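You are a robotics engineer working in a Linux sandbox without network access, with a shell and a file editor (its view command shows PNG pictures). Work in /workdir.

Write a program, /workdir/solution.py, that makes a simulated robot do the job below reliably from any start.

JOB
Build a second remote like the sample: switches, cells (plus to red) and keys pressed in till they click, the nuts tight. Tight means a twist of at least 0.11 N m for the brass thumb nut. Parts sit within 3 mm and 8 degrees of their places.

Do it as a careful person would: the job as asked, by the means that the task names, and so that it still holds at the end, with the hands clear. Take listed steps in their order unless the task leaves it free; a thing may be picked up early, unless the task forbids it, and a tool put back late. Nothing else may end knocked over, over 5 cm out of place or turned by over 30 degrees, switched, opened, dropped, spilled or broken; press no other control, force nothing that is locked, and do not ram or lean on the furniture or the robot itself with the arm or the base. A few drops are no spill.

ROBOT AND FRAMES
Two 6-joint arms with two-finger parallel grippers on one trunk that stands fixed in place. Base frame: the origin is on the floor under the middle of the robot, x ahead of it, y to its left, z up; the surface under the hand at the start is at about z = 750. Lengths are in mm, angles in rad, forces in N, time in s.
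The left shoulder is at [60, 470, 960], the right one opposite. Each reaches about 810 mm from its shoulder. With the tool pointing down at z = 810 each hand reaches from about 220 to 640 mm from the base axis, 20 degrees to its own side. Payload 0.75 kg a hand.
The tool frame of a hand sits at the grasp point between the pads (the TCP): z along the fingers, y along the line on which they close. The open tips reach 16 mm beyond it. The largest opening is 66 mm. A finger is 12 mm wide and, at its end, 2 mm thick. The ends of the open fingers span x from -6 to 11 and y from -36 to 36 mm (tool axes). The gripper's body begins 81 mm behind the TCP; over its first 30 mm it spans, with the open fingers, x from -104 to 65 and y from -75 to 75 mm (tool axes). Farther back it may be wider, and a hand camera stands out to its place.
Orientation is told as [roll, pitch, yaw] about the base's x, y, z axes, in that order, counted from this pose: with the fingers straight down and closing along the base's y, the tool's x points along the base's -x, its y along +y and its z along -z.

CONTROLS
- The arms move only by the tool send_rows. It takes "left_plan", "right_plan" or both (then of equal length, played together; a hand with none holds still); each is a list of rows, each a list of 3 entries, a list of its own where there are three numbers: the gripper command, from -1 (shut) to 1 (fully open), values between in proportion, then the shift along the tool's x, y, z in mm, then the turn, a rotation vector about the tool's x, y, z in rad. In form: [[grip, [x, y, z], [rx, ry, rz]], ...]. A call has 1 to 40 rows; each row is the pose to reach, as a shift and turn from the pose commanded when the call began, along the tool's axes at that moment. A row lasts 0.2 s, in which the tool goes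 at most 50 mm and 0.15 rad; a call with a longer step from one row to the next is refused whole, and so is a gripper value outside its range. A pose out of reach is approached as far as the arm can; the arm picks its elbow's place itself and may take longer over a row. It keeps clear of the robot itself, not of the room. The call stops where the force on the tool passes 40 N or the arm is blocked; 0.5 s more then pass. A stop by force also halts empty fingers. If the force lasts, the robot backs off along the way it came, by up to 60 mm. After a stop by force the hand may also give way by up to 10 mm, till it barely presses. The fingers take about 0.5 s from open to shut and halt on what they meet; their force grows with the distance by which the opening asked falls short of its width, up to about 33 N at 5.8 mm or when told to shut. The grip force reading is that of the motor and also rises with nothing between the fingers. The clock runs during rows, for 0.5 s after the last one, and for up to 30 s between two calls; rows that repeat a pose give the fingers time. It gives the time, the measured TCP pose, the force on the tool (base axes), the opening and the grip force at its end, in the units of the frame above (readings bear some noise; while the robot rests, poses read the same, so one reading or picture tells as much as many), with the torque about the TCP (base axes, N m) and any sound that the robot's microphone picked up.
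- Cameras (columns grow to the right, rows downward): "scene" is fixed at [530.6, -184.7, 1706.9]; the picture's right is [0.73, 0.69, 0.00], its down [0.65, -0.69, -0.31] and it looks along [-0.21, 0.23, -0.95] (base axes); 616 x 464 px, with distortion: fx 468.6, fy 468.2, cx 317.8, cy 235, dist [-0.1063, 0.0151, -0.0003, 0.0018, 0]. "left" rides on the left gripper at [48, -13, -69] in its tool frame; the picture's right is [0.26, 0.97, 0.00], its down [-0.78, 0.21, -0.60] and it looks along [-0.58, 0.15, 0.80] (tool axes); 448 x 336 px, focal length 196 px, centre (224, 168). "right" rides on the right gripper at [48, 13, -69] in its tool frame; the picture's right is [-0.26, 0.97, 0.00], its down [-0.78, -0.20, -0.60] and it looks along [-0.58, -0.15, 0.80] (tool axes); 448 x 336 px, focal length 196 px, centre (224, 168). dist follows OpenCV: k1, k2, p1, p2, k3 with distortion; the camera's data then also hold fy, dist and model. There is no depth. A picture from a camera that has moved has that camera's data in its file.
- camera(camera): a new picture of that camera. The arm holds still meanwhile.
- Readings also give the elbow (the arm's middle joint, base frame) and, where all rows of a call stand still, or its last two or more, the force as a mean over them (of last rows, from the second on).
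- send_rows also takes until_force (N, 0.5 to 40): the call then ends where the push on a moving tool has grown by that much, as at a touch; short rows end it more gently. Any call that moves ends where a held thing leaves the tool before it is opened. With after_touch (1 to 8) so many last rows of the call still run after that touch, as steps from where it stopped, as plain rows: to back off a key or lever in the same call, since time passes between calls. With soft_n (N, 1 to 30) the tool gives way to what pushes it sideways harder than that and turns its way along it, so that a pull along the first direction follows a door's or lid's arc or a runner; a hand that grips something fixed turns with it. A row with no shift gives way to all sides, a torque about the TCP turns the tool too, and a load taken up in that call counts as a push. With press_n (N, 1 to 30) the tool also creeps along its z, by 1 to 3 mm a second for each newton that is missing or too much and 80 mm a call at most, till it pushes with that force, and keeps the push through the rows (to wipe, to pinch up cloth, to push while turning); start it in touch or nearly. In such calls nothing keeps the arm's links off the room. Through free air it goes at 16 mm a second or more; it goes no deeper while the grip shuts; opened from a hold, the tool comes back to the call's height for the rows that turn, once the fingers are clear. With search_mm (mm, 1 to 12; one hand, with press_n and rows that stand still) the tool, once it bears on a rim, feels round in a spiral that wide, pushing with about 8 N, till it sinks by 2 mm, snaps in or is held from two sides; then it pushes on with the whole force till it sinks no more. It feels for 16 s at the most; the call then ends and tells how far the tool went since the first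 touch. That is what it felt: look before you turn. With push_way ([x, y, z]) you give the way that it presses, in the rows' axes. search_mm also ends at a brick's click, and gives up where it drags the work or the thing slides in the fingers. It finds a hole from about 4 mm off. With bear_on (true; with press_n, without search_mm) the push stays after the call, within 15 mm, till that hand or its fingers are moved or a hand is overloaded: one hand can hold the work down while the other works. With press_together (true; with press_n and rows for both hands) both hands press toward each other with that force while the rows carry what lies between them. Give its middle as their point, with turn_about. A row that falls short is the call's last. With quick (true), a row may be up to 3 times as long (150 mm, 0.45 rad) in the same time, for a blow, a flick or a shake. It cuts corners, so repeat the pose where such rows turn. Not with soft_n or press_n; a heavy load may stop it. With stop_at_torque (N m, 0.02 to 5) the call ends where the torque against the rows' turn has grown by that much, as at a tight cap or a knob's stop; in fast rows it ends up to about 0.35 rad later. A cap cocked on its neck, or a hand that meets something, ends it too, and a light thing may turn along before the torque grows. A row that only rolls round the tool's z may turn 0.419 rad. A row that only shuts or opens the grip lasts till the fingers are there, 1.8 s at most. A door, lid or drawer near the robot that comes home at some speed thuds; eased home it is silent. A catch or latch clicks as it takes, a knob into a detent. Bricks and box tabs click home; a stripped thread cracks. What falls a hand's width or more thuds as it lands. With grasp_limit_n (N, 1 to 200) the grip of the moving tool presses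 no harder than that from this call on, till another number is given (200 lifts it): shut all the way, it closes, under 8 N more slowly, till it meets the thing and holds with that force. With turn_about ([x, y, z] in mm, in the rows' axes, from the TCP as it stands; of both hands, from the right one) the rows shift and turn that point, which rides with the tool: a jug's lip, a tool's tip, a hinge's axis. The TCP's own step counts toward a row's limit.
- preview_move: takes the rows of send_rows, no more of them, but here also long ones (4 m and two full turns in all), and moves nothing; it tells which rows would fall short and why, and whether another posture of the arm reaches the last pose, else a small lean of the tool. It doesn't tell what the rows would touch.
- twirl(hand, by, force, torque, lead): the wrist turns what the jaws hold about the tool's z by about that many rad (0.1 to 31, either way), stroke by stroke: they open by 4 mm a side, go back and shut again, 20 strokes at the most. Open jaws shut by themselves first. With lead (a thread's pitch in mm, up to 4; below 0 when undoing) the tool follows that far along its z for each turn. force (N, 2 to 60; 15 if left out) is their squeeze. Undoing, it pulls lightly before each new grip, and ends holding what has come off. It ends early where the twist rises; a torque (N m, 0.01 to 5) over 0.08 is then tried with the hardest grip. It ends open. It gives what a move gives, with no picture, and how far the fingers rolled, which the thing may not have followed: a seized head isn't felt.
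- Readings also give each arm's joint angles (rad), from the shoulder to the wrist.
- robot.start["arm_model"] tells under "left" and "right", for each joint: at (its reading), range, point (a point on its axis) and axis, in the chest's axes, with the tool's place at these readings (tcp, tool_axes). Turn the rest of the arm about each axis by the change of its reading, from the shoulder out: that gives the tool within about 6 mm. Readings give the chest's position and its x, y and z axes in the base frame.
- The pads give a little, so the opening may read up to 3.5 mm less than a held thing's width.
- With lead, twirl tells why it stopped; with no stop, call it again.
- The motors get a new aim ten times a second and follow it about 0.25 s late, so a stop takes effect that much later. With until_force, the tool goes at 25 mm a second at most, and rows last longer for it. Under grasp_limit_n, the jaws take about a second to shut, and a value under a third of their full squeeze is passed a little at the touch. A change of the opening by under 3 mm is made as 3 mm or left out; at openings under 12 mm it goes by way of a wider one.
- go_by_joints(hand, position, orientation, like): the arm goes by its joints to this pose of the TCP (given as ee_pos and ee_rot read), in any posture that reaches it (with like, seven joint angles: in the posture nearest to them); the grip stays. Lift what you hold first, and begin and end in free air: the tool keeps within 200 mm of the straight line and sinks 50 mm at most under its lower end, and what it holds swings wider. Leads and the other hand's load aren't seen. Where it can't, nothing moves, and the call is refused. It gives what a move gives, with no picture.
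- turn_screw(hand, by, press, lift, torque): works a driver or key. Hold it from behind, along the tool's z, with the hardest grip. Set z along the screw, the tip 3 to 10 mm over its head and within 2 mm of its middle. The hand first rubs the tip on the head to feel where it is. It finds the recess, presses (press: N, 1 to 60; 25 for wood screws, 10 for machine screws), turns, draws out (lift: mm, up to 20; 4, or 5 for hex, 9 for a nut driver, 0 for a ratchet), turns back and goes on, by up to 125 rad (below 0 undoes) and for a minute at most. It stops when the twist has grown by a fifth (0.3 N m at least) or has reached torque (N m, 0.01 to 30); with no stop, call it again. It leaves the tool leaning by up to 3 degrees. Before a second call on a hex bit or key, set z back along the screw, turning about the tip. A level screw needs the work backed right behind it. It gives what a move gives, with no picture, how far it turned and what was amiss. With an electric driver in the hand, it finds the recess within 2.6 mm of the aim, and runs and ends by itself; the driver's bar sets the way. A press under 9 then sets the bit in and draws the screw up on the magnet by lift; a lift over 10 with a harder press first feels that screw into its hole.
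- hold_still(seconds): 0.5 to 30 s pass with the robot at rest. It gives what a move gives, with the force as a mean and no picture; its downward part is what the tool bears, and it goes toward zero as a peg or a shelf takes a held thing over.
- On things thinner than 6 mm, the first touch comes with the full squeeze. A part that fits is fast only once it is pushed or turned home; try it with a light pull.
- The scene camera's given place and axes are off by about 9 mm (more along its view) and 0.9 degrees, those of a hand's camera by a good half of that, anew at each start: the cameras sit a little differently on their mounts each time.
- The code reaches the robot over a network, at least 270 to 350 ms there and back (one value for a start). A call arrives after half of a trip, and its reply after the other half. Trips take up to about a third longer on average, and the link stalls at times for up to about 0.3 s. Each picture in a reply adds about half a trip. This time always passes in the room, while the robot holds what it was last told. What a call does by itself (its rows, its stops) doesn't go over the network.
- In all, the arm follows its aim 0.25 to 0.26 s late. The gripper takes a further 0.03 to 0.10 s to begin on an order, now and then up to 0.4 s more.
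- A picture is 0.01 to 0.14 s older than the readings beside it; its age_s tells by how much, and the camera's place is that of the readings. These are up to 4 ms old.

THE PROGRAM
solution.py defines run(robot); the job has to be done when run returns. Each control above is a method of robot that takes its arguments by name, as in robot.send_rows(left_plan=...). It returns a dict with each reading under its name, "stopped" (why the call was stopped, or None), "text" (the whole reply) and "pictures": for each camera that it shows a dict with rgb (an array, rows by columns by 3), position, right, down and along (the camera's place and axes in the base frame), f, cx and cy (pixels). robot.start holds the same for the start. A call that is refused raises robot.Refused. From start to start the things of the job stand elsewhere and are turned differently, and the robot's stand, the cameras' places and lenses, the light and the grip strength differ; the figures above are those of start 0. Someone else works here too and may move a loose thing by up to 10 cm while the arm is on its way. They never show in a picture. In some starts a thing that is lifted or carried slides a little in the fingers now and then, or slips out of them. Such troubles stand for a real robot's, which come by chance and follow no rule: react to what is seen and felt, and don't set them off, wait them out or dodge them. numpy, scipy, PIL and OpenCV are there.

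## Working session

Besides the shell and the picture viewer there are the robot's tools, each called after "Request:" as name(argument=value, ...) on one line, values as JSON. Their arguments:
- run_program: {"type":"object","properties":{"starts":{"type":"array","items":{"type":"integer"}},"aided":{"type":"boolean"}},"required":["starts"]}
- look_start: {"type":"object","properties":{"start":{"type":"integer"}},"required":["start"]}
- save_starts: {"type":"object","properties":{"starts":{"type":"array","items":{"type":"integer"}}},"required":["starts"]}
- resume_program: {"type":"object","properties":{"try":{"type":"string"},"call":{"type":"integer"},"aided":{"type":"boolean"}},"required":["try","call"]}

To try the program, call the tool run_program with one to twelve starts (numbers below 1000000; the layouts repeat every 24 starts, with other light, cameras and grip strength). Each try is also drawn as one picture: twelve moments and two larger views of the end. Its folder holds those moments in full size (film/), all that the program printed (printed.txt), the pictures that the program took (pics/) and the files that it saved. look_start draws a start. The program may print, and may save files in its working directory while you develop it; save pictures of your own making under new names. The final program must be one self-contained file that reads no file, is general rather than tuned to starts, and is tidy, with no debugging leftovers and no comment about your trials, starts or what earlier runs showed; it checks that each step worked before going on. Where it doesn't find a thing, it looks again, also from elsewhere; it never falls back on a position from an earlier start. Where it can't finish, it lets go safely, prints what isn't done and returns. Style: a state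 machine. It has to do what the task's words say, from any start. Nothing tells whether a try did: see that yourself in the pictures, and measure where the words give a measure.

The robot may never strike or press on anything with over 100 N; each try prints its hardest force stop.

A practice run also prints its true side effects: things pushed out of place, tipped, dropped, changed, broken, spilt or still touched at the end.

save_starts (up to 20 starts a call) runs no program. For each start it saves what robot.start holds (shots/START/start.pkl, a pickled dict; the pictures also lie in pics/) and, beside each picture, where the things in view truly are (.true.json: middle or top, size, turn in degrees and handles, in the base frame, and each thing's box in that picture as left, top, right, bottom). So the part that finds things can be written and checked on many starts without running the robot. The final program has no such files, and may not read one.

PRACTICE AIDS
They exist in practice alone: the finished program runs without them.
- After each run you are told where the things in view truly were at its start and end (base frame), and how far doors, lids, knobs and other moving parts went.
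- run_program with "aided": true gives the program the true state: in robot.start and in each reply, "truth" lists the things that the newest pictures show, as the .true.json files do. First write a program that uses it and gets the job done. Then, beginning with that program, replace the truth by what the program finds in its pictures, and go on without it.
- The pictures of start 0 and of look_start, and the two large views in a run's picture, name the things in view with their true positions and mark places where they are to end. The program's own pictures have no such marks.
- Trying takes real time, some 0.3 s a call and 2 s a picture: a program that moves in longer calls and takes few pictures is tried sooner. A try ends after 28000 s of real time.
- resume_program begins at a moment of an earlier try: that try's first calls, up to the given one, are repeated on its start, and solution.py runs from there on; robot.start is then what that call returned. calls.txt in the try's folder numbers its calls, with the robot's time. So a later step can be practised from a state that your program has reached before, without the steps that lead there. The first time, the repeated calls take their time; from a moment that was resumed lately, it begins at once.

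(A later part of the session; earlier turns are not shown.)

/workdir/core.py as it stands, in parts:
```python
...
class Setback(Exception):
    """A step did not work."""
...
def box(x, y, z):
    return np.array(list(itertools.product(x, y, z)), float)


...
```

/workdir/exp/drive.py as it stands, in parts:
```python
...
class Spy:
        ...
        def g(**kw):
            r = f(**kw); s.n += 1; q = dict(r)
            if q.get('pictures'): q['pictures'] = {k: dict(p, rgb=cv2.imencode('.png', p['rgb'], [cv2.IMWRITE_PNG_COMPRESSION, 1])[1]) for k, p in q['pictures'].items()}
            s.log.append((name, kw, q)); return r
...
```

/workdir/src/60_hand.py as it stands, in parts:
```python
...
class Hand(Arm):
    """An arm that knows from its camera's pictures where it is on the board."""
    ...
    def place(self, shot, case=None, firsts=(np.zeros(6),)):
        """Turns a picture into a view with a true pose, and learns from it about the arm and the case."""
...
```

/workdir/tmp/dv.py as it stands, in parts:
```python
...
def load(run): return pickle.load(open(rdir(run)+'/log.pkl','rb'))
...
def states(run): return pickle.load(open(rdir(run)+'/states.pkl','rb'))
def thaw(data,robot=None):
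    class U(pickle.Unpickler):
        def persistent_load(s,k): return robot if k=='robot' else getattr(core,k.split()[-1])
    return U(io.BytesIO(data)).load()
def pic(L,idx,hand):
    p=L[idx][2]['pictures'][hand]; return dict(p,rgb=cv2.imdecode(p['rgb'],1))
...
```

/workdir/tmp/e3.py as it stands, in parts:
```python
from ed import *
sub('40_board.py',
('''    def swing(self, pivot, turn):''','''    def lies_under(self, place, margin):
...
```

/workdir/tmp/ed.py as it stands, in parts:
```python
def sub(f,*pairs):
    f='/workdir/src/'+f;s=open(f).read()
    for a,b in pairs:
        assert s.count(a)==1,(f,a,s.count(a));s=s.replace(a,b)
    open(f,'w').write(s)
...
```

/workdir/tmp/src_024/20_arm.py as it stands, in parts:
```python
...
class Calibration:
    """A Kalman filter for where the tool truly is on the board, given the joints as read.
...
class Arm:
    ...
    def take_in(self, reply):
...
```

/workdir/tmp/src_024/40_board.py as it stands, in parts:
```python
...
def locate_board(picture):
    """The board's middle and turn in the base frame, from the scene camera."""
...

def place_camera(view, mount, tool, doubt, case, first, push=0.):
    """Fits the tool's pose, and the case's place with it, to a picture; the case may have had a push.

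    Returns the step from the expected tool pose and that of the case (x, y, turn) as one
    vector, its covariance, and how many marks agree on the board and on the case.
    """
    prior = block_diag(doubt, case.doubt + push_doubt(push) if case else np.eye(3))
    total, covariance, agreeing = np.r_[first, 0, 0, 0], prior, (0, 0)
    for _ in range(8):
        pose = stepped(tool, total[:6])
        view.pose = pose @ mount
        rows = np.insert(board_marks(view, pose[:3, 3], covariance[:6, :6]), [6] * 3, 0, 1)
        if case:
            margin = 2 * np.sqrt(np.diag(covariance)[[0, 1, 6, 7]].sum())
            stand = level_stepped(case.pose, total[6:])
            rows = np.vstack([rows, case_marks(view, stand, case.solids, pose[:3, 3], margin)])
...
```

```bash
cd /workdir; cat src/60_hand.py; cat exp/drive.py exp/cfg.py; cat tmp/dv.py
```

```text
# ---------------------------------------------------------------------------- room to move

HAND_BODY = np.vstack([box(np.linspace(-104, 65, 9), np.linspace(-75, 75, 8), [-81]), box((36, 60), (-20, 0, 20), [-62]),
                       box((-25, 0, 28), (-55, -30, 30, 55), [-48])])
FINGER_POINTS = np.array([(-1.2 - .35 * back + share * (12 + .53 * back), side * (.1 * back + outer * (2.2 + .31 * back)),
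                           16 - back) for side in (-1, 1) for back in (0, 4, 9, 15, 22, 30, 40, 52)
                          for share in (0, .33, .67, 1) for outer in (0, 1)])
FINGER_SPREAD = np.repeat([-Y / 2, Y / 2], len(FINGER_POINTS) // 2, 0)
CLUTTER = 35.                                   # the height allowed for whatever lies well off the board
# The robot keeps these balls of the hand (middle, radius) off its stand and off the arm's foot.
HAND_BALLS = np.array([(-99, 0, -114, 41), (2, 41, -84, 55), (2, -41, -84, 55), (64, 0, -79, 24), (2, 36, -44, 51),
                       (2, -36, -44, 51), (2, 36, 2, 33), (2, -36, 2, 33), (0, 0, -165, 60)], float)
STAND_EDGE, STAND_TOP, FOOT_RADIUS = 166., 830., 84.


class Relief:
    """The height of the table and of all that stands on it, in cells of 1 mm."""
    CORNER = np.array([-330, -640])

    def __init__(self, pieces, clearings=()):
        x, y = np.ogrid[self.CORNER[0]:-self.CORNER[0], self.CORNER[1]:-self.CORNER[1]]
        cluttered = np.uint8((x > BOARD[0] + 55) | (np.abs(y) > BOARD[1] + 55) & (x > -BOARD[0] - 55))
        for place in clearings:
            cv2.circle(cluttered, np.int32(place[:2] - self.CORNER)[::-1], 55, 0, -1)
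        self.height = np.where(cluttered, np.float32(CLUTTER), np.float32(TABLE))
        self.height[(np.abs(x) < BOARD[0] - 1) & (np.abs(y) < BOARD[1] - 1)] = 0
        for corners in sorted(pieces, key=lambda corners: corners[:, 2].max()):
            hull = cv2.convexHull(np.int32(8 * (corners[:, :2] - self.CORNER))[:, ::-1].copy())
            cv2.fillConvexPoly(self.height, hull, float(corners[:, 2].max()), shift=3)
        self.widened = {}

    def under(self, points):
        return points[..., 2] - self.gaps(points, 0)

    def gaps(self, points, margin):
        """How high the points are over everything within a margin of them."""
        if margin not in self.widened:
            disc = cv2.getStructuringElement(cv2.MORPH_ELLIPSE, (2 * margin + 1, 2 * margin + 1))
            self.widened[margin] = cv2.dilate(self.height, disc)
        cells = np.clip(np.rint(points[..., :2]).astype(int) - self.CORNER, 0, -2 * self.CORNER - 1)
        return points[..., 2] - self.widened[margin][cells[..., 0], cells[..., 1]]

    def room(self, tools, opening, margin=1):
        """By how much the hand could sink from these poses before it is too near to something."""
        fingers = FINGER_POINTS + np.multiply.outer(opening, FINGER_SPREAD)
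        return np.minimum(self.gaps(carry(tools, fingers), margin).min(-1) - 1,
                          self.gaps(carry(tools, HAND_BODY), 11 + margin).min(-1) - 7)


# ---------------------------------------------------------------------------- a hand with its camera

def tool_axes(yaw, lean):
    """Pointing down, with the camera's side raised by the lean and the whole turned by the yaw."""
    return spin(np.multiply.outer(yaw, Z)) @ spin(np.multiply.outer(lean, Y)) @ POINT_DOWN


class Hand(Arm):
    """An arm that knows from its camera's pictures where it is on the board."""
    LEVEL_VIEW = .64                            # the lean at which the camera looks straight down
    PARKED = np.array([0, -.1, 1.55, 0, 1.7, 0])

    def leeway(self, tools):
        """How much nearer the hand may come to the robot's stand and to its own arm's foot."""
        x, y, z = np.moveaxis(carry(self.calibration.board @ tools, HAND_BALLS[:, :3]), -1, 0)
        stand = np.hypot(np.maximum(x - STAND_EDGE, 0), np.maximum(z - STAND_TOP, 0))
        foot = np.hypot(x - shoulder(self.side)[0], y - shoulder(self.side)[1]) - FOOT_RADIUS
        return (np.minimum(stand, foot) - HAND_BALLS[:, 3]).min(-1)

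    def strain(self, tools):
        """A cost for coming near the joints' limits or the robot; infinite if out of reach."""
        joints = self.calibration.rough_joints(tools)
        spare = np.minimum(np.minimum(joints - JOINT_LOW, JOINT_HIGH - joints).min(-1), self.leeway(tools) / 60)
        return np.where(spare > 0, np.maximum(.8 - 4 * spare, 0) + .02 * np.abs(joints[..., 5]), np.inf)

    def reaches(self, tools):
        return np.isfinite(self.strain(tools))

    def upright(self, place, roll):
        """The tool pose that points straight down at a place, with the wrist at this angle."""
        joints = self.calibration.joints(frame(place, tool_axes(-.8 * self.side, 0)))
        return self.calibration.tool(np.r_[joints[:5], self.side * roll])

    def stretch(self, places):
        """How far these places are from the shoulder."""
        return np.linalg.norm(places - carry(inverse(self.calibration.board), [shoulder(self.side)])[0], axis=-1)

    def elbow_bend(self, places):
        """The elbow's angle with the tool pointing straight down at these places."""
        return self.calibration.rough_joints(frame(places, POINT_DOWN))[..., 2] + self.calibration.state[6]

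    def travel(self, goal, relief, grip=None, headroom=18.):
        """Goes to a pose by turning the joints evenly, rising over what is in the way."""
        start = self.tool
        tools = np.array([self.calibration.tool(joints)
                          for joints in np.linspace(self.joints, self.calibration.joints(goal), 40)])
        room = relief.room(tools, max(self.grip, grip or 0), 10)
        if len(self.load):
            room = np.minimum(room, relief.gaps(carry(tools, self.load), 10).min(-1))
        level = (tools[:, 2, 3] + headroom - room)[room < headroom].max(initial=-np.inf)
        tools[:, 2, 3] = np.maximum(tools[:, 2, 3], level)
        tools[1:-1, :3, 3] += np.outer(np.maximum(10 - self.leeway(tools[1:-1]), 0), [1.3, 0, .7])
        steps = np.array([step_between(*pair) for pair in zip(tools, tools[1:])])
        progress = np.cumsum(np.maximum(np.linalg.norm(steps[:, :3], axis=1) / 40,
                                        np.linalg.norm(steps[:, 3:], axis=1) / .12))
        path = [self.calibration.joints(tool) for tool in tools[1:][np.diff(np.ceil(progress), append=1e9) > 0]]
        if level > start[2, 3] + 2:
            rise = self.line(start, tools[0], 25)
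            path = rise + rise[-1:] + path
        if level > goal[2, 3] + 2:
            path += path[-1:] + self.line(tools[-1], goal, 20)
        self.follow(path, grip)

    def snap(self):
        reply = self.robot.camera(camera=self.name)
        self.heard += str(reply.get("heard", ""))
        return reply["pictures"][self.name], self.joints, self.grip if not len(self.load) else self.opening

    def blinkered(self, picture, pose, opening):
        """A view in which what the fingers hide is marked."""
        view = View(picture, self.mount)
        for piece, side in itertools.product(FINGER, (-1, 1)):
            view.cover(on_finger(piece, side, opening))
        view.pose = pose
        return view

    def place(self, shot, case=None, firsts=(np.zeros(6),)):
        """Turns a picture into a view with a true pose, and learns from it about the arm and the case."""
        picture, joints, opening = shot
        tool, doubt = self.calibration.expect(joints)
        view = self.blinkered(picture, tool @ self.mount, opening)
        free = view.free.copy()
        if len(self.load):
            view.cover(carry(tool, self.load), 6)
        balance(view)
        fit = max((place_camera(view, self.mount, tool, doubt, case, first) for first in firsts),
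                  key=lambda fit: sum(fit[2]))
        if case and case.lies_under(tool[:3, 3], 5):
            pushed = place_camera(view, self.mount, tool, doubt, case, np.zeros(6), 7.)
            denied = label_share([view], level_stepped(case.pose, pushed[0][6:]), 200) < .25
            fit = pushed if pushed[2][1] > 1.4 * fit[2][1] + 15 and not denied else fit
        step, covariance, (view.board_marks, view.case_marks) = fit
        view.pose = stepped(tool, step[:6]) @ self.mount
        if case and label_share([view], level_stepped(case.pose, step[6:]), 200) < .25:
            case.lost = True
            return self.place(shot)
        if view.board_marks + view.case_marks >= 40:
            self.calibration.learn(step[:6], covariance[:6, :6])
        if view.case_marks >= 25:
            case.pose, case.doubt = level_stepped(case.pose, step[6:]), covariance[6:, 6:]
            case.unsettle(.6)
        view.pose, view.free = self.calibration.tool(joints) @ self.mount, free
        balance(view)
        return view

    def look(self, case=None):
        return self.place(self.snap(), case)

    def camera_at(self, places, axes):
        """The tool poses that put the camera at these places."""
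        return frame(places - axes @ self.mount[:3, 3], axes)

    def effort(self, tools):
        """A measure of how far the joints have to turn to these poses; infinite if out of reach."""
        turns = np.abs(self.calibration.rough_joints(tools) - self.joints) * [2, 2, 2, 1, 1, .6]
        return np.where(self.reaches(tools), turns.max(-1), np.inf)

    def sees(self, tools, points):
        """For each tool pose, which of the points the camera shows clear of the open fingers."""
        view = self.blinkered(self.robot.start["pictures"][self.name], np.eye(4), WIDEST)
        view.free = cv2.erode(view.free, np.ones((25, 25)), borderValue=0)
        return view.shows(view.project(carry(inverse(tools @ self.mount), points)))

    def vantage(self, place, relief, taken=(), distance=125., axis=np.zeros(3)):
        """A pose that shows a place from near by, from another side than the views taken and along an axis."""
        axes = tool_axes(*box(np.arange(-3, 3.1, .25), (-.75, -.5, -.25, 0, .25), [0]).T[:2])
        ways = axes @ self.mount[:3, :3] @ unit(np.array([0, -.42, 1]))
        tools = self.camera_at(place - distance * ways, axes)
        tools = shifted(tools, np.maximum(12 - relief.room(tools, WIDEST, 10), 0)[:, None] * -ways / -ways[:, 2:])
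        apart = [np.linalg.norm(ways - unit(place - view.position), axis=1) for view in taken]
        cost = (.4 * self.effort(tools) - 3 * np.min([np.full(len(ways), .7)] + apart, 0)
                + np.linalg.norm((tools @ self.mount)[:, :3, 3] - place, axis=1) / 50
                + 4 * np.maximum(ways[:, 2] + .75, 0) - 5 * np.minimum(np.abs(ways @ axis), .7))
        if not np.isfinite(cost.min()):
            raise Setback(f"the {self.name} hand cannot get a view of the place")
        return tools[cost.argmin()]

    def calibrate(self, board, relief):
        """Finds the camera's place on the hand and the hand's place over its own end of the board."""
        self.calibration = Calibration(self.side, board, [15, 25, 3, .025])
        shots = []
        for along, opening in ((345, 66), (290, 50), (220, 36), (160, 66), (110, 24)):
            leans = np.tile(self.LEVEL_VIEW - np.arange(4) * .1, 2)
            yaws = np.repeat([0, np.pi], 4) - .21 * self.side
            tools = self.camera_at(np.c_[-50 * np.cos(yaws), np.full(8, along * self.side), np.full(8, 205)],
                                   tool_axes(yaws, leans))
            effort = self.effort(tools) - 20 * leans
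            if np.isfinite(effort.min()):
                self.travel(tools[effort.argmin()], relief, opening, 40)
                shots.append(self.snap())
        self.mount = fit_mount(self.mount, [(View(picture, self.mount), opening) for picture, _, opening in shots])
        firsts = np.pad(box(np.arange(-50, 51, 20), np.arange(-50, 51, 20), [0]), ((0, 0), (0, 3)))
        views = [self.place(shots[0], None, firsts)] + [self.place(shot) for shot in shots[1:]]
        if np.median([view.board_marks for view in views]) < 80:
            raise Setback(f"the {self.name} camera does not show the board's grid")

    def park(self, relief):
        """Draws back to its own side, out of the other arm's way."""
        self.travel(self.calibration.tool(self.PARKED), relief, headroom=40)


def survey_plan(hands, spots, wanted, height, chance):
    """For each hand, tool poses from which every spot is seen that many times."""
    low, high = spots.min(0) - 20, spots.max(0) + 20
    places = np.c_[chance.uniform(low[:2], high[:2], (2500, 2)), np.full(2500, height)]
    axes = tool_axes(chance.uniform(-np.pi, np.pi, 2500), chance.uniform(-.1, .6, 2500))
    options = [(hand, tools[hand.reaches(tools)]) for hand in hands for tools in [hand.camera_at(places, axes)]]
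    owners = np.concatenate([[hand.name] * len(tools) for hand, tools in options])
    tools = np.concatenate([tools for _, tools in options])
    cameras = np.concatenate([(tools @ hand.mount)[:, :3, 3] for hand, tools in options])
    seen = np.concatenate([hand.sees(tools, spots) for hand, tools in options])
    seen &= np.linalg.norm(cameras[:, None] - spots, axis=-1) < 1.28 * height
    need, chosen = np.full(len(spots), float(wanted)), []
    while (gain := seen @ np.maximum(need, 0) ** 2).max() > .012 * len(spots):
        chosen.append(gain.argmax())
        need -= seen[chosen[-1]]
        seen[np.linalg.norm(cameras - cameras[chosen[-1]], axis=1) < 30] = False
    return {hand: tools[chosen][owners[chosen] == hand.name] for hand in hands}
import pickle, traceback, time, io, copy
np.set_printoptions(precision=2, suppress=True, linewidth=200)
class Spy:
    """Logs every call."""
    def __init__(s, robot):
        s._r = robot; s.start = robot.start; s.Refused = robot.Refused; s.log = [('start', {}, robot.start)]; s.n = 0
    def __getattr__(s, name):
        f = getattr(s._r, name)
        def g(**kw):
            r = f(**kw); s.n += 1; q = dict(r)
            if q.get('pictures'): q['pictures'] = {k: dict(p, rgb=cv2.imencode('.png', p['rgb'], [cv2.IMWRITE_PNG_COMPRESSION, 1])[1]) for k, p in q['pictures'].items()}
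            s.log.append((name, kw, q)); return r
        return g
    def note(s, tag, data): s.log.append(('note', tag, data))
CONST = {'SWITCH': SWITCH, 'KEY': KEY, 'NUT': NUT, 'CELL': CELL, 'PLATE': PLATE}
def freeze(job):
    class P(pickle.Pickler):
        def persistent_id(s, o):
            if isinstance(o, Spy): return 'robot'
            if isinstance(o, Shape): return o.name.upper()
            if isinstance(o, type) and o.__name__ in globals() and o.__module__ == Job.__module__: return 'class ' + o.__name__
    views, job.views = job.views, []
    f = io.BytesIO(); P(f).dump(job); job.views = views; return f.getvalue()
def thaw(data, robot, names=None):
    names = names or globals()
    class U(pickle.Unpickler):
        def persistent_load(s, k): return robot if k == 'robot' else names[k.split()[-1]]
    return U(io.BytesIO(data)).load()
def watch(robot):
    place = Hand.place
    def logged(h, shot, case=None, *a):
        before = h.calibration.tool(shot[1]); cb = case and case.pose
        v = place(h, shot, case, *a); job = robot.job; p = job.part
        idx = max(i for i, e in enumerate(robot.log) if e[0] == 'camera' and h.name in e[2]['pictures'] and np.allclose(e[2]['pictures'][h.name]['position'], shot[0]['position']))
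        robot.note('look', dict(tag=robot.state, hand=h.name, idx=idx, opening=shot[2], pose=v.pose, mount=h.mount, case=case and case.pose, cb=cb, marks=(v.board_marks, v.case_marks), step=step_between(before, h.calibration.tool(shot[1])), part=p and (p.shape.name, p.layer, p.pose), held=job.held, n=robot.n))
        return v
    Hand.place = logged
_print = print
def run(robot):
    spy = Spy(robot); watch(spy)
    def say(*a, **k):
        if str(a[0]).startswith('Setback'): spy.note('setback', a[0][11:]); a = (f'[{spy.n}]', a[0][11:150])
        _print(*a, **k)
    globals()['print'] = say
    try:
        if RESUME:
            name, call = RESUME
            if callable(name): name = name(robot)
            st = [c for c in pickle.load(open(f'/workdir/runs/{name}/states.pkl', 'rb')) if c[0] <= call][-1]
            assert st[0] == call, st[:2]
            job = thaw(st[2], spy); state = getattr(job, st[1]); spy.n = call
        else:
            job = Job(spy); state = job.set_up
        spy.job = job; states = []
        state = globals().get('patch', lambda j, s: s)(job, state)
        while state:
            spy.state = state.__name__
            states.append((spy.n, state.__name__, freeze(job))); spy.note('state', (spy.n, state.__name__))
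            if STOP(job, state.__name__, len(states)): break
            state = job.step(state)
    except Exception: print(traceback.format_exc()[-1200:])
    finally:
        pickle.dump(spy.log, open('log.pkl', 'wb')); pickle.dump(states, open('states.pkl', 'wb'))
RESUME = None
def STOP(job, state, n): return job.setbacks > 5
RESUME = None
def STOP(job, state, n): return job.setbacks > 11 or n > 600
import sys,pickle,glob,time,io;sys.path.insert(0,'/workdir');sys.path.insert(0,'/workdir/tmp')
from core import *
import core
from mos import mosaic
np.set_printoptions(precision=2,suppress=True,linewidth=200)
SHAPES={s.name:s for s in(SWITCH,KEY,NUT,CELL,PLATE)}
def rdir(run): return sorted(glob.glob(f'/workdir/runs/{run}*'))[0] if not glob.glob(f'/workdir/runs/{run}') else f'/workdir/runs/{run}'
def load(run): return pickle.load(open(rdir(run)+'/log.pkl','rb'))
def notes(L,tag): return [d for k,t,d in L if k=='note' and t==tag]
class Dummy:
    def __init__(s,L): s.start=L[0][2]
def states(run): return pickle.load(open(rdir(run)+'/states.pkl','rb'))
def thaw(data,robot=None):
    class U(pickle.Unpickler):
        def persistent_load(s,k): return robot if k=='robot' else getattr(core,k.split()[-1])
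    return U(io.BytesIO(data)).load()
def pic(L,idx,hand):
    p=L[idx][2]['pictures'][hand]; return dict(p,rgb=cv2.imdecode(p['rgb'],1))
def mkview(L,d):
    v=View(pic(L,d['idx'],d['hand']),d['mount'])
    for piece,side in itertools.product(FINGER,(-1,1)): v.cover(on_finger(piece,side,d['opening']))
    v.pose=d['pose'];balance(v);v.d=d;v.tool=v.pose@inverse(d['mount']);v.board_marks,v.case_marks=d['marks'];return v
def looks(L,f=lambda d:True): return [mkview(L,d) for d in notes(L,'look') if f(d)]
def big(v,k=2,gamma=1.):
    return cv2.resize((255*(v.rgb/255)**gamma).astype(np.uint8),None,fx=k,fy=k,interpolation=cv2.INTER_CUBIC)
def dots(im,uv,k,col=(255,0,0),r=1):
    for p in uv:
        if abs(p).max()<3000: cv2.circle(im,(int((p[0]*k-.5)*8),int((p[1]*k-.5)*8)),int(r*8),col,-1,cv2.LINE_AA,3)
def draw_shape(im,v,shape,P,k,col=(255,0,255)):
    o,c=facing(shape,v,P[None]);p=v.project(carry(P,shape.points));dots(im,p[(o[0]!=0)|(c[0]>.3)],k,col)
def draw_case(im,v,case,k):
    P=[box((x-14,x+14),(y-5,y+5),[SOCKET_RIM]) for x in SOCKET_X for y in SOCKET_Y]+[np.array([[PLATE_X,y,STUD_TOP] for y in POST_Y])]
    for p in P:
        p=carry(case,p)
        if ((p-v.position)@v.pose[:3,2]).min()>10: dots(im,v.project(p),k,(255,0,0))
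def crop(im,c,k,w,h):
    x,y=np.int32(np.array(c)*k);im=np.pad(im,((h,h),(w,w),(0,0)));x=int(np.clip(x,0,im.shape[1]-2*w));y=int(np.clip(y,0,im.shape[0]-2*h));return im[y+h-h//2:y+h+h//2,x+w-w//2:x+w+w//2]
def origin(L):
    T=L[0][2].get('truth')
    return np.array([t['centre'] for t in T if 'plate' in t['name']][0])+[-60,220,-11] if T else None
```

```bash
cd /workdir; cat src/20_arm.py src/70_plan.py
```

```text
# ---------------------------------------------------------------------------- the arms

POINT_DOWN = np.diag([-1., 1., -1.])
JOINT_LOW = np.array([-1.6, -1.2, .45, -2.0, .35, -2.9])
JOINT_HIGH = np.array([2.0, 1.17, 2.9, 2.0, 2.1, 2.9])
UPPER_ARM, FOREARM, HAND = np.array([59.55, 0, 300]), 300., 200.
TIP = np.array([4.8, 0, 16])                    # middle of the finger tips, in the tool frame
WIDEST = 66.
STIFFNESS = np.array([43, 265, 227, 100, 100, 30]) * 1000.     # of the joints, in N mm per rad


def shoulder(side):
    return np.array([60., 470. * side, 960.])


def chain(side, joints):
    """The joints' points and axes and the tool's pose, in the base frame."""
    turns = spin(np.array([-side * Z, Y, Y, -side * Z, Y, -side * Z]) * joints[:, None])
    links = list(itertools.accumulate(turns, np.matmul))
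    elbow = shoulder(side) + links[1] @ UPPER_ARM
    wrist = elbow + FOREARM * links[2][:, 2]
    points = np.array([shoulder(side)] * 2 + [elbow] + [wrist] * 3)
    axes = np.array([-side * Z, links[1][:, 1], links[2][:, 1],
                     -side * links[3][:, 2], links[4][:, 1], -side * links[5][:, 2]])
    return points, axes, frame(wrist + HAND * links[5][:, 2], links[5])


def jacobian(side, joints):
    points, axes, tool = chain(side, joints)
    return np.vstack([np.cross(axes, tool[:3, 3] - points).T, axes.T])


def joints_at(side, tool):
    """The joint angles for tool poses in the base frame; a stretched elbow where out of reach."""
    wrist = tool[..., :3, 3] - HAND * tool[..., :3, 2] - shoulder(side)
    upper, crook = np.linalg.norm(UPPER_ARM), np.arctan2(UPPER_ARM[0], UPPER_ARM[2])
    bend = np.arccos(np.clip(((wrist ** 2).sum(-1) - upper ** 2 - FOREARM ** 2) / (2 * upper * FOREARM), -1, 1))
    heading = np.arctan2(wrist[..., 1], wrist[..., 0])
    lean = (np.arctan2(np.hypot(wrist[..., 0], wrist[..., 1]), wrist[..., 2]) - crook
            - np.arctan2(FOREARM * np.sin(bend), upper + FOREARM * np.cos(bend)))
    rest = spin(-(lean + bend + crook)[..., None] * Y) @ spin(-heading[..., None] * Z) @ tool[..., :3, :3]
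    return np.stack([-side * heading, lean, bend + crook,
                     -side * np.arctan2(rest[..., 1, 2], rest[..., 0, 2]),
                     np.arccos(np.clip(rest[..., 2, 2], -1, 1)),
                     -side * np.arctan2(rest[..., 2, 1], -rest[..., 2, 0])], -1)


def friction_band(side, joints):
    """Where each joint rests from its command: the middle and half the width of that band."""
    lever = -jacobian(side, joints)[2] / 500
    middle = np.array([0, 26.2 * lever[1], 6.2, 15.9 * lever[3], 13.5 * lever[4], -1])
    half = np.array([3., 6.5 + 14.5 * lever[1], 7.5, 2., 4., 2.5])
    return middle / 1000, half / 1000


class Calibration:
    """A Kalman filter for where the tool truly is on the board, given the joints as read.

    Its state: the board's place and turn in the base frame (4), each joint's offset, sag and
    gain (18), and a remainder that holds only near the posture of the last picture (6).
    """
    REMAINDER = spread(.7, .003)

    def __init__(self, side, board, doubt):
        self.side = side
        self.state = np.r_[board, np.zeros(24)]
        joint_doubt = np.r_[[.02] * 3, [.05] * 3, [.01] * 6, [.005] * 6]
        self.covariance = np.diag(np.r_[doubt, joint_doubt, np.sqrt(np.diag(self.REMAINDER))] ** 2)
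        self.posture = np.full(6, 9.)

    @property
    def board(self):
        return frame(self.state[:3], spin(self.state[3] * Z))

    def terms(self, joints):
        points, axes, tool = chain(self.side, joints)
        lever = np.cross(axes, points - tool[:3, 3] + 110 * tool[:3, 2])[:, 2] / 300
        return np.hstack([np.eye(6), np.diag(lever), np.diag(joints - [.7, 0, 1.7, 0, 1.2, 0])])

    def nearness(self, joints):
        return np.exp(-((joints - self.posture) ** 2).sum() / .3)

    def tool(self, joints):
        true_joints = joints + self.terms(joints) @ self.state[4:22]
        pose = inverse(self.board) @ chain(self.side, true_joints)[2]
        return stepped(pose, self.nearness(joints) * self.state[22:])

    def rough_joints(self, tool):
        return joints_at(self.side, self.board @ tool) - self.state[4:10]

    def joints(self, tool):
        aim = joints = self.rough_joints(tool)
        for _ in range(3):
            miss = aim - self.rough_joints(self.tool(joints))
            joints = joints + (miss + np.pi) % (2 * np.pi) - np.pi
        return joints

    def expect(self, joints):
        """The tool's pose and its covariance, before a picture is taken."""
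        near = self.nearness(joints)
        fade = np.r_[np.ones(22), np.full(6, near)]
        self.state *= fade
        self.covariance *= np.outer(fade, fade)
        self.covariance[22:, 22:] += (1 - near ** 2) * self.REMAINDER + spread(.2, .001)
        self.posture = joints
        tool = self.tool(joints)
        to_board = np.kron(np.eye(2), self.board[:3, :3].T)
        self.slopes = np.c_[-to_board[:, :3], -np.r_[np.cross(Z, tool[:3, 3]), Z],
                            to_board @ jacobian(self.side, joints) @ self.terms(joints), np.eye(6)]
        return tool, self.slopes @ self.covariance @ self.slopes.T

    def learn(self, step, covariance):
        """Takes in what the picture made of the expected pose."""
        expected = self.slopes @ self.covariance @ self.slopes.T
        gain = self.covariance @ self.slopes.T @ np.linalg.inv(expected)
        self.state += gain @ step
        self.covariance -= gain @ (expected - covariance) @ gain.T


class Arm:
    """Moves one arm, allowing for the sag and the friction of its joints."""

    def __init__(self, robot, name):
        self.robot, self.name = robot, name
        self.side = 1 if name == "left" else -1
        self.calibration = None
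        self.grip = WIDEST
        self.heard = ""
        self.load = np.zeros((0, 3))            # the corners of the part that it holds, in the tool frame
        self.take_in(robot.start)
        self.reset_command()
        along = unit(np.array([-.577, .153 * self.side, .802]))
        down = unit(np.cross(along, [.258 * self.side, .966, 0]))
        self.mount = frame([47.8, -12.7 * self.side, -69.6], np.c_[np.cross(down, along), down, along])

    def take_in(self, reply):
        self.reply = reply
        self.heard += str(reply.get("heard", ""))
        axes = Rotation.from_euler("xyz", reply[self.name + "_ee_rot"]).as_matrix() @ POINT_DOWN
        self.joints = joints_at(self.side, frame(reply[self.name + "_ee_pos"], axes))
        self.opening, self.squeeze = reply[self.name + "_grip_width"], reply[self.name + "_grasp_force"]
        self.force = np.array(reply.get(self.name + "_mean force", reply[self.name + "_ft_force"]))
        self.twist = -axes[:, 2] @ reply[self.name + "_ft_torque"]      # N m against a turn about the tool's z

    @property
    def tool(self):
        return self.calibration.tool(self.joints)

    @property
    def clicked(self):
        """Whether the part that it took last has clicked in, and has not been pulled out again."""
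        return self.heard.rfind("snap") > self.heard.rfind("pop")

    def send(self, commands, grips=None, **options):
        """Plays joint commands, one a row, with more rows put in where a step is too long."""
        poses, openings = [], []
        for joints, grip in zip(commands, np.broadcast_to(self.grip if grips is None else grips, len(commands))):
            last = poses[-1] if poses else self.command
            step = step_between(last, chain(self.side, joints)[2])
            only_rolls = np.linalg.norm(np.r_[step[:3], np.cross(step[3:], last[:3, 2])]) < 1e-6
            count = 1 + int(max(np.linalg.norm(step[:3]) / 49, np.linalg.norm(step[3:]) / (.41 if only_rolls else .148)))
            poses += [stepped(last, step * (k + 1) / count) for k in range(count)]
            openings += [grip] * count
        for first in range(0, len(poses), 40):
            relative = inverse(self.command) @ np.array(poses[first:first + 40])
            rows = [[float(2 * grip / WIDEST - 1), pose[:3, 3].tolist(), spin_of(pose[:3, :3]).tolist()]
                    for pose, grip in zip(relative, openings[first:])]
            self.take_in(self.robot.send_rows(**{self.name + "_plan": rows}, **options))
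            self.command, self.grip = poses[first + len(rows) - 1], openings[first + len(rows) - 1]
            if self.reply["stopped"]:
                self.reset_command()
                if "now the measured one" in self.reply["stopped"]:
                    self.command = chain(self.side, self.joints)[2]
                raise Setback(f"the {self.name} arm was {self.reply['stopped']}")
            if "out of reach" in self.reply["text"]:
                self.reset_command()

    def reset_command(self, share=1.):
        """Shifts the pose believed to be commanded toward the one that the joints' rest points to."""
        resting = chain(self.side, self.joints - friction_band(self.side, self.joints)[0])[2]
        self.command = resting if share == 1 else stepped(self.command, share * step_between(self.command, resting))
        self.trust = 1 if share == 1 else self.trust + 1

    def follow(self, path, grip=None):
        """Draws the joints along a path through free air."""
        self.send(self.leading(path), grip)
        self.reset_command(max(1 / (self.trust + .5), .25))

    def leading(self, path):
        """The commands that draw the joints along a path and then leave them at rest there."""
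        commands, lead = [], np.zeros(6)
        for before, joints in zip([self.joints] + list(path), path):
            middle, half = friction_band(self.side, joints)
            lead = np.clip(lead + (joints - before) / .0015, -1, 1)
            commands.append(joints - middle + lead * half)
        return commands + [commands[-1]] * 2 + [path[-1] - middle]

    def line(self, start, goal, pace):
        step = step_between(start, goal)
        count = 1 + int(max(np.linalg.norm(step[:3]) / pace, np.linalg.norm(step[3:]) / .1))
        return [self.calibration.joints(stepped(start, step * (k + 1) / count)) for k in range(count)]

    def move(self, goal, pace=10., grip=None):
        """Goes straight to a pose, pace mm a row."""
        self.follow(self.line(self.tool, goal, pace), grip)

    def miss(self, goal):
        """How far the load, or else the finger tips, are along each axis from where they would be at the goal."""
        points = self.load if len(self.load) else [TIP]
        return np.abs(carry(goal, points) - carry(self.tool, points)).max(0)

    def settle(self, goal, tolerance):
        """Goes to the pose again till it is near enough, asking a little less each time."""
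        for attempt in range(6):
            if (self.miss(goal) < np.multiply(tolerance, 1 + .2 * attempt)).all():
                break
            self.move(goal)

    def set_grip(self, opening, rows=1, **options):
        self.send([joints_at(self.side, self.command)] * rows, opening, **options)

    def lower(self, *goals, pace=2.):
        """Goes straight from pose to pose; what is in the way is pressed lightly, as the joints are soft."""
        self.send(self.leading([joints for start, goal in zip((self.tool,) + goals, goals)
                                for joints in self.line(start, goal, pace)])[:-1])

    def tip_slopes(self):
        """The finger tips' step for a turn of each joint."""
        slopes = np.kron(np.eye(2), self.calibration.board[:3, :3].T) @ jacobian(self.side, self.joints)
        slopes[:3] += np.cross(slopes[3:].T, self.tool[:3, :3] @ TIP).T
        return slopes

    def pressing(self, force):
        """The command with which the tips press straight down where they are."""
        middle, half = friction_band(self.side, self.joints)
        levers = -self.tip_slopes()[2]
        return self.joints - middle + levers * force / STIFFNESS + .7 * half * np.clip(levers * force / 300, -1, 1)

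    def press(self, force, aside=(0, 0)):
        self.send([self.pressing(force) + np.linalg.solve(self.tip_slopes(), np.r_[aside, 0, 0, 0, 0])] * 2)

    def relax(self):
        """Takes all push off the joints, and brings the tool back down if it springs up."""
        pressed = self.tool
        self.send([self.pressing(0)])
        if self.tool[2, 3] > pressed[2, 3] + 4:
            self.reset_command()
            self.lower(shifted(pressed, 2 * Z))

    def roll(self, turn, pace):
        """Turns the wrist alone, clockwise as seen from behind, pace rad a row at the most."""
        turns = np.linspace(0, turn, 2 + int(abs(turn) / pace))[1:]
        self.send(joints_at(self.side, self.command) - np.outer(turns, self.side * np.eye(6)[5]))


# ---------------------------------------------------------------------------- planning grips

class Grips:
    """The ways to hold a shape: tool poses in its frame, in families that go round a closing axis.

    Each way is (closing axis, width, middle of the faces, their half sizes, cost), and each depth is
    (how far the tips go beyond that middle, as a share of the half size, cost). The likes are the
    turns that leave the shape looking the same.
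    """
    ANGLES = np.arange(72) * np.pi / 36

    def __init__(self, axis, order, ways, depths=((.2, 0.), (-.15, .15), (-.45, .6)), play=9.):
        self.play = play                        # how much wider than the part the fingers open, given room
        self.likes = frame(axes=spin(np.outer(np.arange(order) * 2 * np.pi / order, axis)))
        tools, widths, costs = [], [], []
        for (closing, width, middle, half, cost), (depth, extra) in itertools.product(ways, depths):
            first = np.roll(np.abs(closing), 1)
            along = np.outer(np.cos(self.ANGLES), first) + np.outer(np.sin(self.ANGLES), np.cross(closing, first))
            axes = np.stack([np.cross(closing, along), np.tile(closing, (72, 1)), along], -1)
            tips = middle + depth * along / np.abs(along / half).max(1, keepdims=True)
            tools.append(frame(tips - axes @ TIP, axes))
            widths += [width] * 72
            costs += [cost + extra] * 72
        self.tools, self.widths, self.costs = np.concatenate(tools), np.array(widths, float), np.array(costs)

    def rate(self, hands, relief, poses, play, margin, lean_cost):
        """For each hand, pose and grip: its cost, and the like in which it is cheapest."""
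        turned = poses[:, None] @ self.likes
        down = -turned[:, :, 2, :3] @ self.tools[:, :3, 2].T
        level = np.abs(turned[:, :, 2, :3] @ self.tools[:, :3, 1].T)
        pose, like, grip = np.nonzero((down > .62) & (level < .75))
        costs = np.full((len(hands),) + down.shape, np.inf, np.float32)
        for first in range(0, len(pose), 4000):
            index = pose[first:first + 4000], like[first:first + 4000], grip[first:first + 4000]
            tools = turned[index[:2]] @ self.tools[index[2]]
            room = relief.room(tools, np.minimum(self.widths[index[2]] + play, WIDEST), margin)
            cost = np.where(room > 0, lean_cost * (1 - down[index]) + level[index], np.inf)
            for number, hand in enumerate(hands):
                costs[(number,) + index] = cost + hand.strain(tools)
        return costs.min(2), costs.argmin(2)


GRIPS = {
    SWITCH: Grips(Z, 2, [(Y, 10, (0, 0, 0), (14, 5, 8), 0.), (X, 28, (0, 0, 0), (14, 5, 8), .25)]
                  + [(side * Z, 16, (9.5, 0, 0), (3, 5, 8), 2.5) for side in (-1, 1)]),
    KEY: Grips(Z, 2, [(Y, 16, (0, 0, 1), (25, 8, 4.5), 0.), (X, 50, (0, 0, 2.5), (25, 8, 6), .25)]
               + [(side * Z, 15, (0, 0, -1.2), (5, 5, 8), 1.5) for side in (-1, 1)]),
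    NUT: Grips(Z, 24, [(Y, 19.5, (0, 0, 2.5), (6, 10, 4.5), 0.)]
               + [(side * Z, 14, (0, 0, 0), (5, 5, 7), 2.5) for side in (-1, 1)]),
    CELL: Grips(X, 12, [(Y, 14, (0, 0, 0), (6, 7, 7), 0.)], ((.4, 0.), (.25, .3)), 5.),
    PLATE: Grips(Z, 1, [(side * Y, 56, (x, 0, -1.5), (6, 28, 5), abs(x) / 70)
                        for side in (-1, 1) for x in (-75, -52, -16, 0, 16, 52, 75)], ((.2, 0.), (-.3, .3))),
}
POST_GRIPS = Grips(Z, 24, [(Y, 12, (0, 0, 0), (6, 6, 4), 0.)])
TIGHT_PLAY = 4.5
STEEPEST_FIT = .89                              # the cosine of the tool's greatest lean at a seat


def rest_poses(shape, relief):
    """Poses at free spots of the board in which a part may be put down, to be taken anew."""
    spots = box(np.arange(-80, 81, 10), np.arange(-390, 391, 10), [0])
    offsets, radius = (box([0], (-64, -22, 22, 64), [0]), 32) if shape is PLATE else ([0 * X], int(shape.radius))
    free = [(relief.gaps(spots[:, None] + offsets, radius + margin) > -.5).all(1) for margin in (6, 14, 24)]
    liking = np.where(free[0], np.sum(free, 0) - np.abs(spots[:, :2]) @ [.002, .001], 0)
    chosen = []
    while liking.max() > 0 and len(chosen) < 12:
        chosen.append(spots[liking.argmax()])
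        liking[np.linalg.norm(spots - chosen[-1], axis=1) < 55] = 0
    turns = spin(np.arange(16)[:, None] * np.pi / 8 * Z)
    axes = {NUT: turns[:1], PLATE: turns[4:5], CELL: turns}.get(shape, turns[:8])
    if shape in (SWITCH, KEY, NUT):
        axes = np.concatenate([axes, turns @ shape.rests[1]])
    return dropped(shape, frame(np.reshape(chosen, (-1, 1, 3)), axes).reshape(-1, 4, 4))


class Plan:
    """The next move of a part: which hand takes it how, and in which pose it lets go of it.

    The seat is the number of the seat that this move reaches, or None if the part is put down on the way.
    """

    def __init__(self, hand, grip, width, play, goal, seat):
        self.hand, self.grip, self.width, self.play = hand, grip, width, play
        self.goal, self.seat = goal, seat


def plan_move(shape, pose, seats, hands, relief):
    """The first move of the cheapest way to bring a part to one of the seats, or None if there is no way."""
    grips = GRIPS[shape]
    wide, wide_like = grips.rate(hands, relief, pose[None], grips.play, 2, 2.)
    tight, tight_like = grips.rate(hands, relief, pose[None], TIGHT_PLAY, 1, 2.)
    taking = np.minimum(wide, tight + .8)[:, 0] + grips.costs
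    fitting, seat_like = grips.rate(hands, relief, seats, TIGHT_PLAY, 0, 12.)
    fitting[..., np.abs(grips.tools[:, 2, 2]) < STEEPEST_FIT] = np.inf
    onward = seating = fitting.min(1)
    if (taking + seating).min() > 1.6 and len(rests := rest_poses(shape, relief)):
        resting, rest_like = grips.rate(hands, relief, rests, grips.play, 3, 2.)
        families = resting.reshape(len(hands), len(rests), -1, 72)
        drops = np.arange(-4, 5) if shape in (SWITCH, KEY, NUT) else np.zeros(1, int)
        putting = np.array([np.roll(families, -drop, -1).reshape(resting.shape) + .04 * drop ** 2 for drop in drops])
        for _ in range(3):
            worth = (resting + grips.costs + onward[:, None]).min((0, 2))
            staging = putting.min(0) + worth[:, None] + 1.2
            onward = np.minimum(seating, staging.min(1))
    total = taking + onward
    if not np.isfinite(total.min()):
        return None
    hand, grip = np.unravel_index(total.argmin(), total.shape)
    is_wide = wide[hand, 0, grip] <= tight[hand, 0, grip] + .8
    held = grips.likes[(wide_like if is_wide else tight_like)[hand, 0, grip]] @ grips.tools[grip]
    seat = fitting[hand, :, grip].argmin() if onward[hand, grip] == seating[hand, grip] else None
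    if seat is not None:
        goal = seats[seat] @ grips.likes[seat_like[hand, seat, grip]] @ grips.tools[grip] @ inverse(held)
    else:
        rest = staging[hand, :, grip].argmin()
        near = grip - grip % 72 + (grip + drops[putting[:, hand, rest, grip].argmin()]) % 72
        goal = dropped(shape, rests[rest] @ grips.likes[rest_like[hand, rest, near]] @ grips.tools[near] @ inverse(held))
    return Plan(hands[hand], held, grips.widths[grip], grips.play if is_wide else TIGHT_PLAY, goal, seat)


def plan_rest(shape, held, hand, opening, relief):
    """The pose in which to put down a part that lies like this in the hand, or None if there is no room."""
    poses = (rest_poses(shape, relief)[:, None] @ GRIPS[shape].likes).reshape(-1, 4, 4)
    tools = poses @ inverse(held)
    poses, tools = poses[tools[:, 2, 2] < -.6], tools[tools[:, 2, 2] < -.6]
    cost = (hand.strain(tools) + 2 * tools[:, 2, 2] + .3 * np.minimum(hand.effort(tools), 9)
            + np.maximum(-relief.room(tools, opening, 3), 0))
    return poses[cost.argmin()] if np.isfinite(cost.min(initial=np.inf)) else None


def plan_drag(grips, handles, case, goal, hands, relief):
    """How to draw the case to a goal by one of its handles: the hand, its pose on the case and the grip's width."""
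    costs, likes = grips.rate(hands, relief, case @ handles, grips.play, 1, 6.)
    held = handles[:, None] @ grips.likes[likes] @ grips.tools
    costs = costs + grips.costs + [hand.strain(goal @ tools) for hand, tools in zip(hands, held)]
    if not np.isfinite(costs.min()):
        raise Setback("no hand can draw the case along")
    hand, handle, grip = np.unravel_index(costs.argmin(), costs.shape)
    return hands[hand], held[hand, handle, grip], grips.widths[grip]


def squeezed(found, planned):
    """How a part lies in the fingers once they have shut: centred on them and square to them."""
    held = frame(found[:3, 3], spin(spin_of(found[:3, :3] @ planned[:3, :3].T)[1] * Y) @ planned[:3, :3])
    held[1, 3] = planned[1, 3]
    return held


def nearest_like(shape, pose):
    likes = GRIPS[shape].likes
    return likes[(likes[:, :3, :3] * pose[:3, :3]).sum((1, 2)).argmax()]
```

```bash
cd /workdir; cat tmp/ed.py; cat tmp/h46.py tmp/h47.py; ls runs | tail -45 | tr '\n' ' '; du -sh runs; df -h . | tail -1; cat build.py
```

```text
def sub(f,*pairs):
    f='/workdir/src/'+f;s=open(f).read()
    for a,b in pairs:
        assert s.count(a)==1,(f,a,s.count(a));s=s.replace(a,b)
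    open(f,'w').write(s)
def between(f,a,b,new):
    f='/workdir/src/'+f;s=open(f).read();assert s.count(a)==1,(a,s.count(a));i=s.index(a);j=s.index(b,i) if b else len(s)
    open(f,'w').write(s[:i]+new+s[j:])
from dv import *
import os
for run in sorted(os.path.basename(d) for p in sys.argv[1:] for d in glob.glob(f'/workdir/runs/{p}*')):
    S=states(run);j=thaw(S[1][2]);L=load(run)
    b=locate_board(L[0][2]['pictures']['scene'])
    print(run,b[[0,1,3]],[h.calibration.state[[0,1,3]] for h in j.hands],[(d['hand'][0],int(d['marks'][0]),d['step'][:2].round().tolist()) for d in notes(L,'look')[:10] if d['tag']=='set_up'])
from dv import *
run=sys.argv[1];L=load(run);S=states(run);j=thaw(S[1][2]);h=j.hands[int(sys.argv[2])]
b=locate_board(L[0][2]['pictures']['scene'])
shots=[]
for i,e in enumerate(L[1:],1):
    if e[0]=='note':
        if e[1]=='state' and e[2][1]=='survey':break
        continue
    if e[0]=='camera':
        if e[1]['camera']==h.name: shots.append((pic(L,i,h.name),h.joints,[66,50,36,66,24][len(shots)]))
    else: h.take_in(e[2])
h.calibration=Calibration(h.side,b,[15,25,3,.025])
pc=core.place_camera
def spy(view,mount,tool,doubt,case,first,push=0.):
    r=pc(view,mount,tool,doubt,case,first,push);print(first[:2],r[0][:6],int(r[2][0]));return r
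core.place_camera=spy
firsts = np.pad(box(np.arange(-50, 51, 20), np.arange(-30, 31, 20), [0]), ((0, 0), (0, 3)))
h.place(shots[0],None,firsts)
016_start49 016_start51 016_start68 017_start68 018_start68 019_start68 020_start68 021_start0 021_start10 021_start13 021_start2 021_start5 021_start8 022_start0 022_start1 022_start12 022_start2 022_start3 022_start4 022_start5 022_start7 023_start102 023_start105 023_start106 023_start108 023_start112 023_start113 023_start116 023_start99 024_start102 024_start105 024_start106 024_start113 024_start116 024_start25 024_start26 024_start99 025_start121 025_start130 025_start134 025_start135 025_start139 025_start140 025_start141 025_start142 9.9G	runs
/dev/vda        252G   12G   70G  15% /
import glob,sys
parts=sorted(glob.glob('/workdir/src/[0-9]*.py'))
extra=[a for a in sys.argv[1:] if a.endswith('.py')]
src=''.join(open(p).read() for p in parts)
open('/workdir/core.py','w').write(src)
if extra or 'final' in sys.argv:
    open('/workdir/solution.py','w').write(src+''.join('\n\n'+open(e).read() for e in extra))
```

```bash
cd /workdir; cp -r src tmp/src_025; cd tmp; cat > e60.py <<'EOF'
from ed import *
sub('60_hand.py',
("    def place(self, shot, case=None, firsts=(np.zeros(6),)):","    def place(self, shot, case=None):"),
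("""        fit = max((place_camera(view, self.mount, tool, doubt, case, first) for first in firsts),
                  key=lambda fit: sum(fit[2]))
""","""        fit = place_camera(view, self.mount, tool, doubt, case)
"""),
("place_camera(view, self.mount, tool, doubt, case, np.zeros(6), 7.)","place_camera(view, self.mount, tool, doubt, case, 7.)"),
("self.calibration = Calibration(self.side, board, [15, 25, 3, .025])\n        shots = []","self.calibration, shots = Calibration(self.side, board), []"),
("""        firsts = np.pad(box(np.arange(-50, 51, 20), np.arange(-50, 51, 20), [0]), ((0, 0), (0, 3)))
        views = [self.place(shots[0], None, firsts)] + [self.place(shot) for shot in shots[1:]]
        if np.median([view.board_marks for view in views]) < 80:
            raise Setback(f"the {self.name} camera does not show the board's grid")
""","""        self.lock_on(board, shots)

    def lock_on(self, board, shots):
        \"\"\"Fits the shots to the board from many first guesses, since one line of its grid looks like the next.\"\"\"
        trials = []
        for shift in sorted(box(np.arange(-60, 61, 20), np.arange(-40, 41, 20), [0]), key=np.linalg.norm):
            self.calibration = Calibration(self.side, board + np.r_[shift, 0])
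            first = self.place(shots[0])
            if all(np.linalg.norm(first.position - position) > 5 for _, position, _ in trials):
                marks = [first.board_marks] + [self.place(shot).board_marks for shot in shots[1:]]
                trials.append((marks, first.position, self.calibration))
        marks, _, self.calibration = max(trials, key=lambda trial: sum(trial[0]))
        if np.median(marks) < 80:
            raise Setback(f"the {self.name} camera does not show the board's grid")
"""))
sub('40_board.py',
("def place_camera(view, mount, tool, doubt, case, first, push=0.):","def place_camera(view, mount, tool, doubt, case, push=0.):"),
("total, covariance, agreeing = np.r_[first, 0, 0, 0], prior, (0, 0)","total, covariance, agreeing = np.zeros(9), prior, (0, 0)"))
sub('20_arm.py',
("def __init__(self, side, board, doubt):","def __init__(self, side, board):"),
("""        joint_doubt = np.r_[[.02] * 3, [.05] * 3, [.01] * 6, [.005] * 6]
        self.covariance = np.diag(np.r_[doubt, joint_doubt,""","""        board_doubt, joint_doubt = [15, 25, 3, .025], np.r_[[.02] * 3, [.05] * 3, [.01] * 6, [.005] * 6]
        self.covariance = np.diag(np.r_[board_doubt, joint_doubt,"""))
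EOF
python3 e60.py; cd ..; python3 build.py; cd tmp; cat > h51.py <<'EOF'
from dv import *
import os
for run in sorted(os.path.basename(d) for p in sys.argv[1:] for d in glob.glob(f'/workdir/runs/{p}*')):
    L=load(run);S=states(run)
    if S[0][1]!='set_up':continue
    j=thaw(S[1][2]);b=locate_board(L[0][2]['pictures']['scene'])
    for h in j.hands:
        old=h.calibration.state[:4].copy();shots=[]
        for i,e in enumerate(L[1:],1):
            if e[0]=='note':
                if e[1]=='state' and e[2][1]=='survey':break
                continue
            if e[0]=='camera':
                if e[1]['camera']==h.name: shots.append((pic(L,i,h.name),h.joints,[66,50,36,66,24][len(shots)]))
            else: h.take_in(e[2])
        rec=[];pl=Hand.place
        def spy(s,*a):
            v=pl(s,*a);rec.append((id(s.calibration),s.calibration,v.board_marks));return v
        Hand.place=spy;t=time.time();h.lock_on(b,shots);Hand.place=pl
        G={}
        for k,c,m in rec:G.setdefault(k,[c,[]])[1].append(int(m))
        G=sorted([g for g in G.values() if len(g[1])>1],key=lambda g:-sum(g[1]))
        print(run,h.name[0],'%.0fs'%(time.time()-t),len(G),'scene',b[:2].round(),'old',old[:2].round(),[(g[0].state[:2].round().tolist(),sum(g[1])) for g in G[:3]],flush=True)
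EOF
python3 h51.py 025_start139 025_start121
```

```text
025_start121 l 3s 16 scene [342.  95.] old [338. 106.] [([338.0, 106.0], 1066), ([341.0, 108.0], 979), ([333.0, 106.0], 956)]
025_start121 r 2s 11 scene [342.  95.] old [324.  96.] [([324.0, 96.0], 1464), ([333.0, 91.0], 614), ([394.0, 100.0], 591)]
025_start139 l 5s 28 scene [338.  52.] old [363.  45.] [([370.0, 49.0], 813), ([369.0, 48.0], 810), ([366.0, 46.0], 787)]
025_start139 r 4s 23 scene [338.  52.] old [278.  52.] [([364.0, 56.0], 999), ([367.0, 55.0], 975), ([363.0, 57.0], 973)]
```

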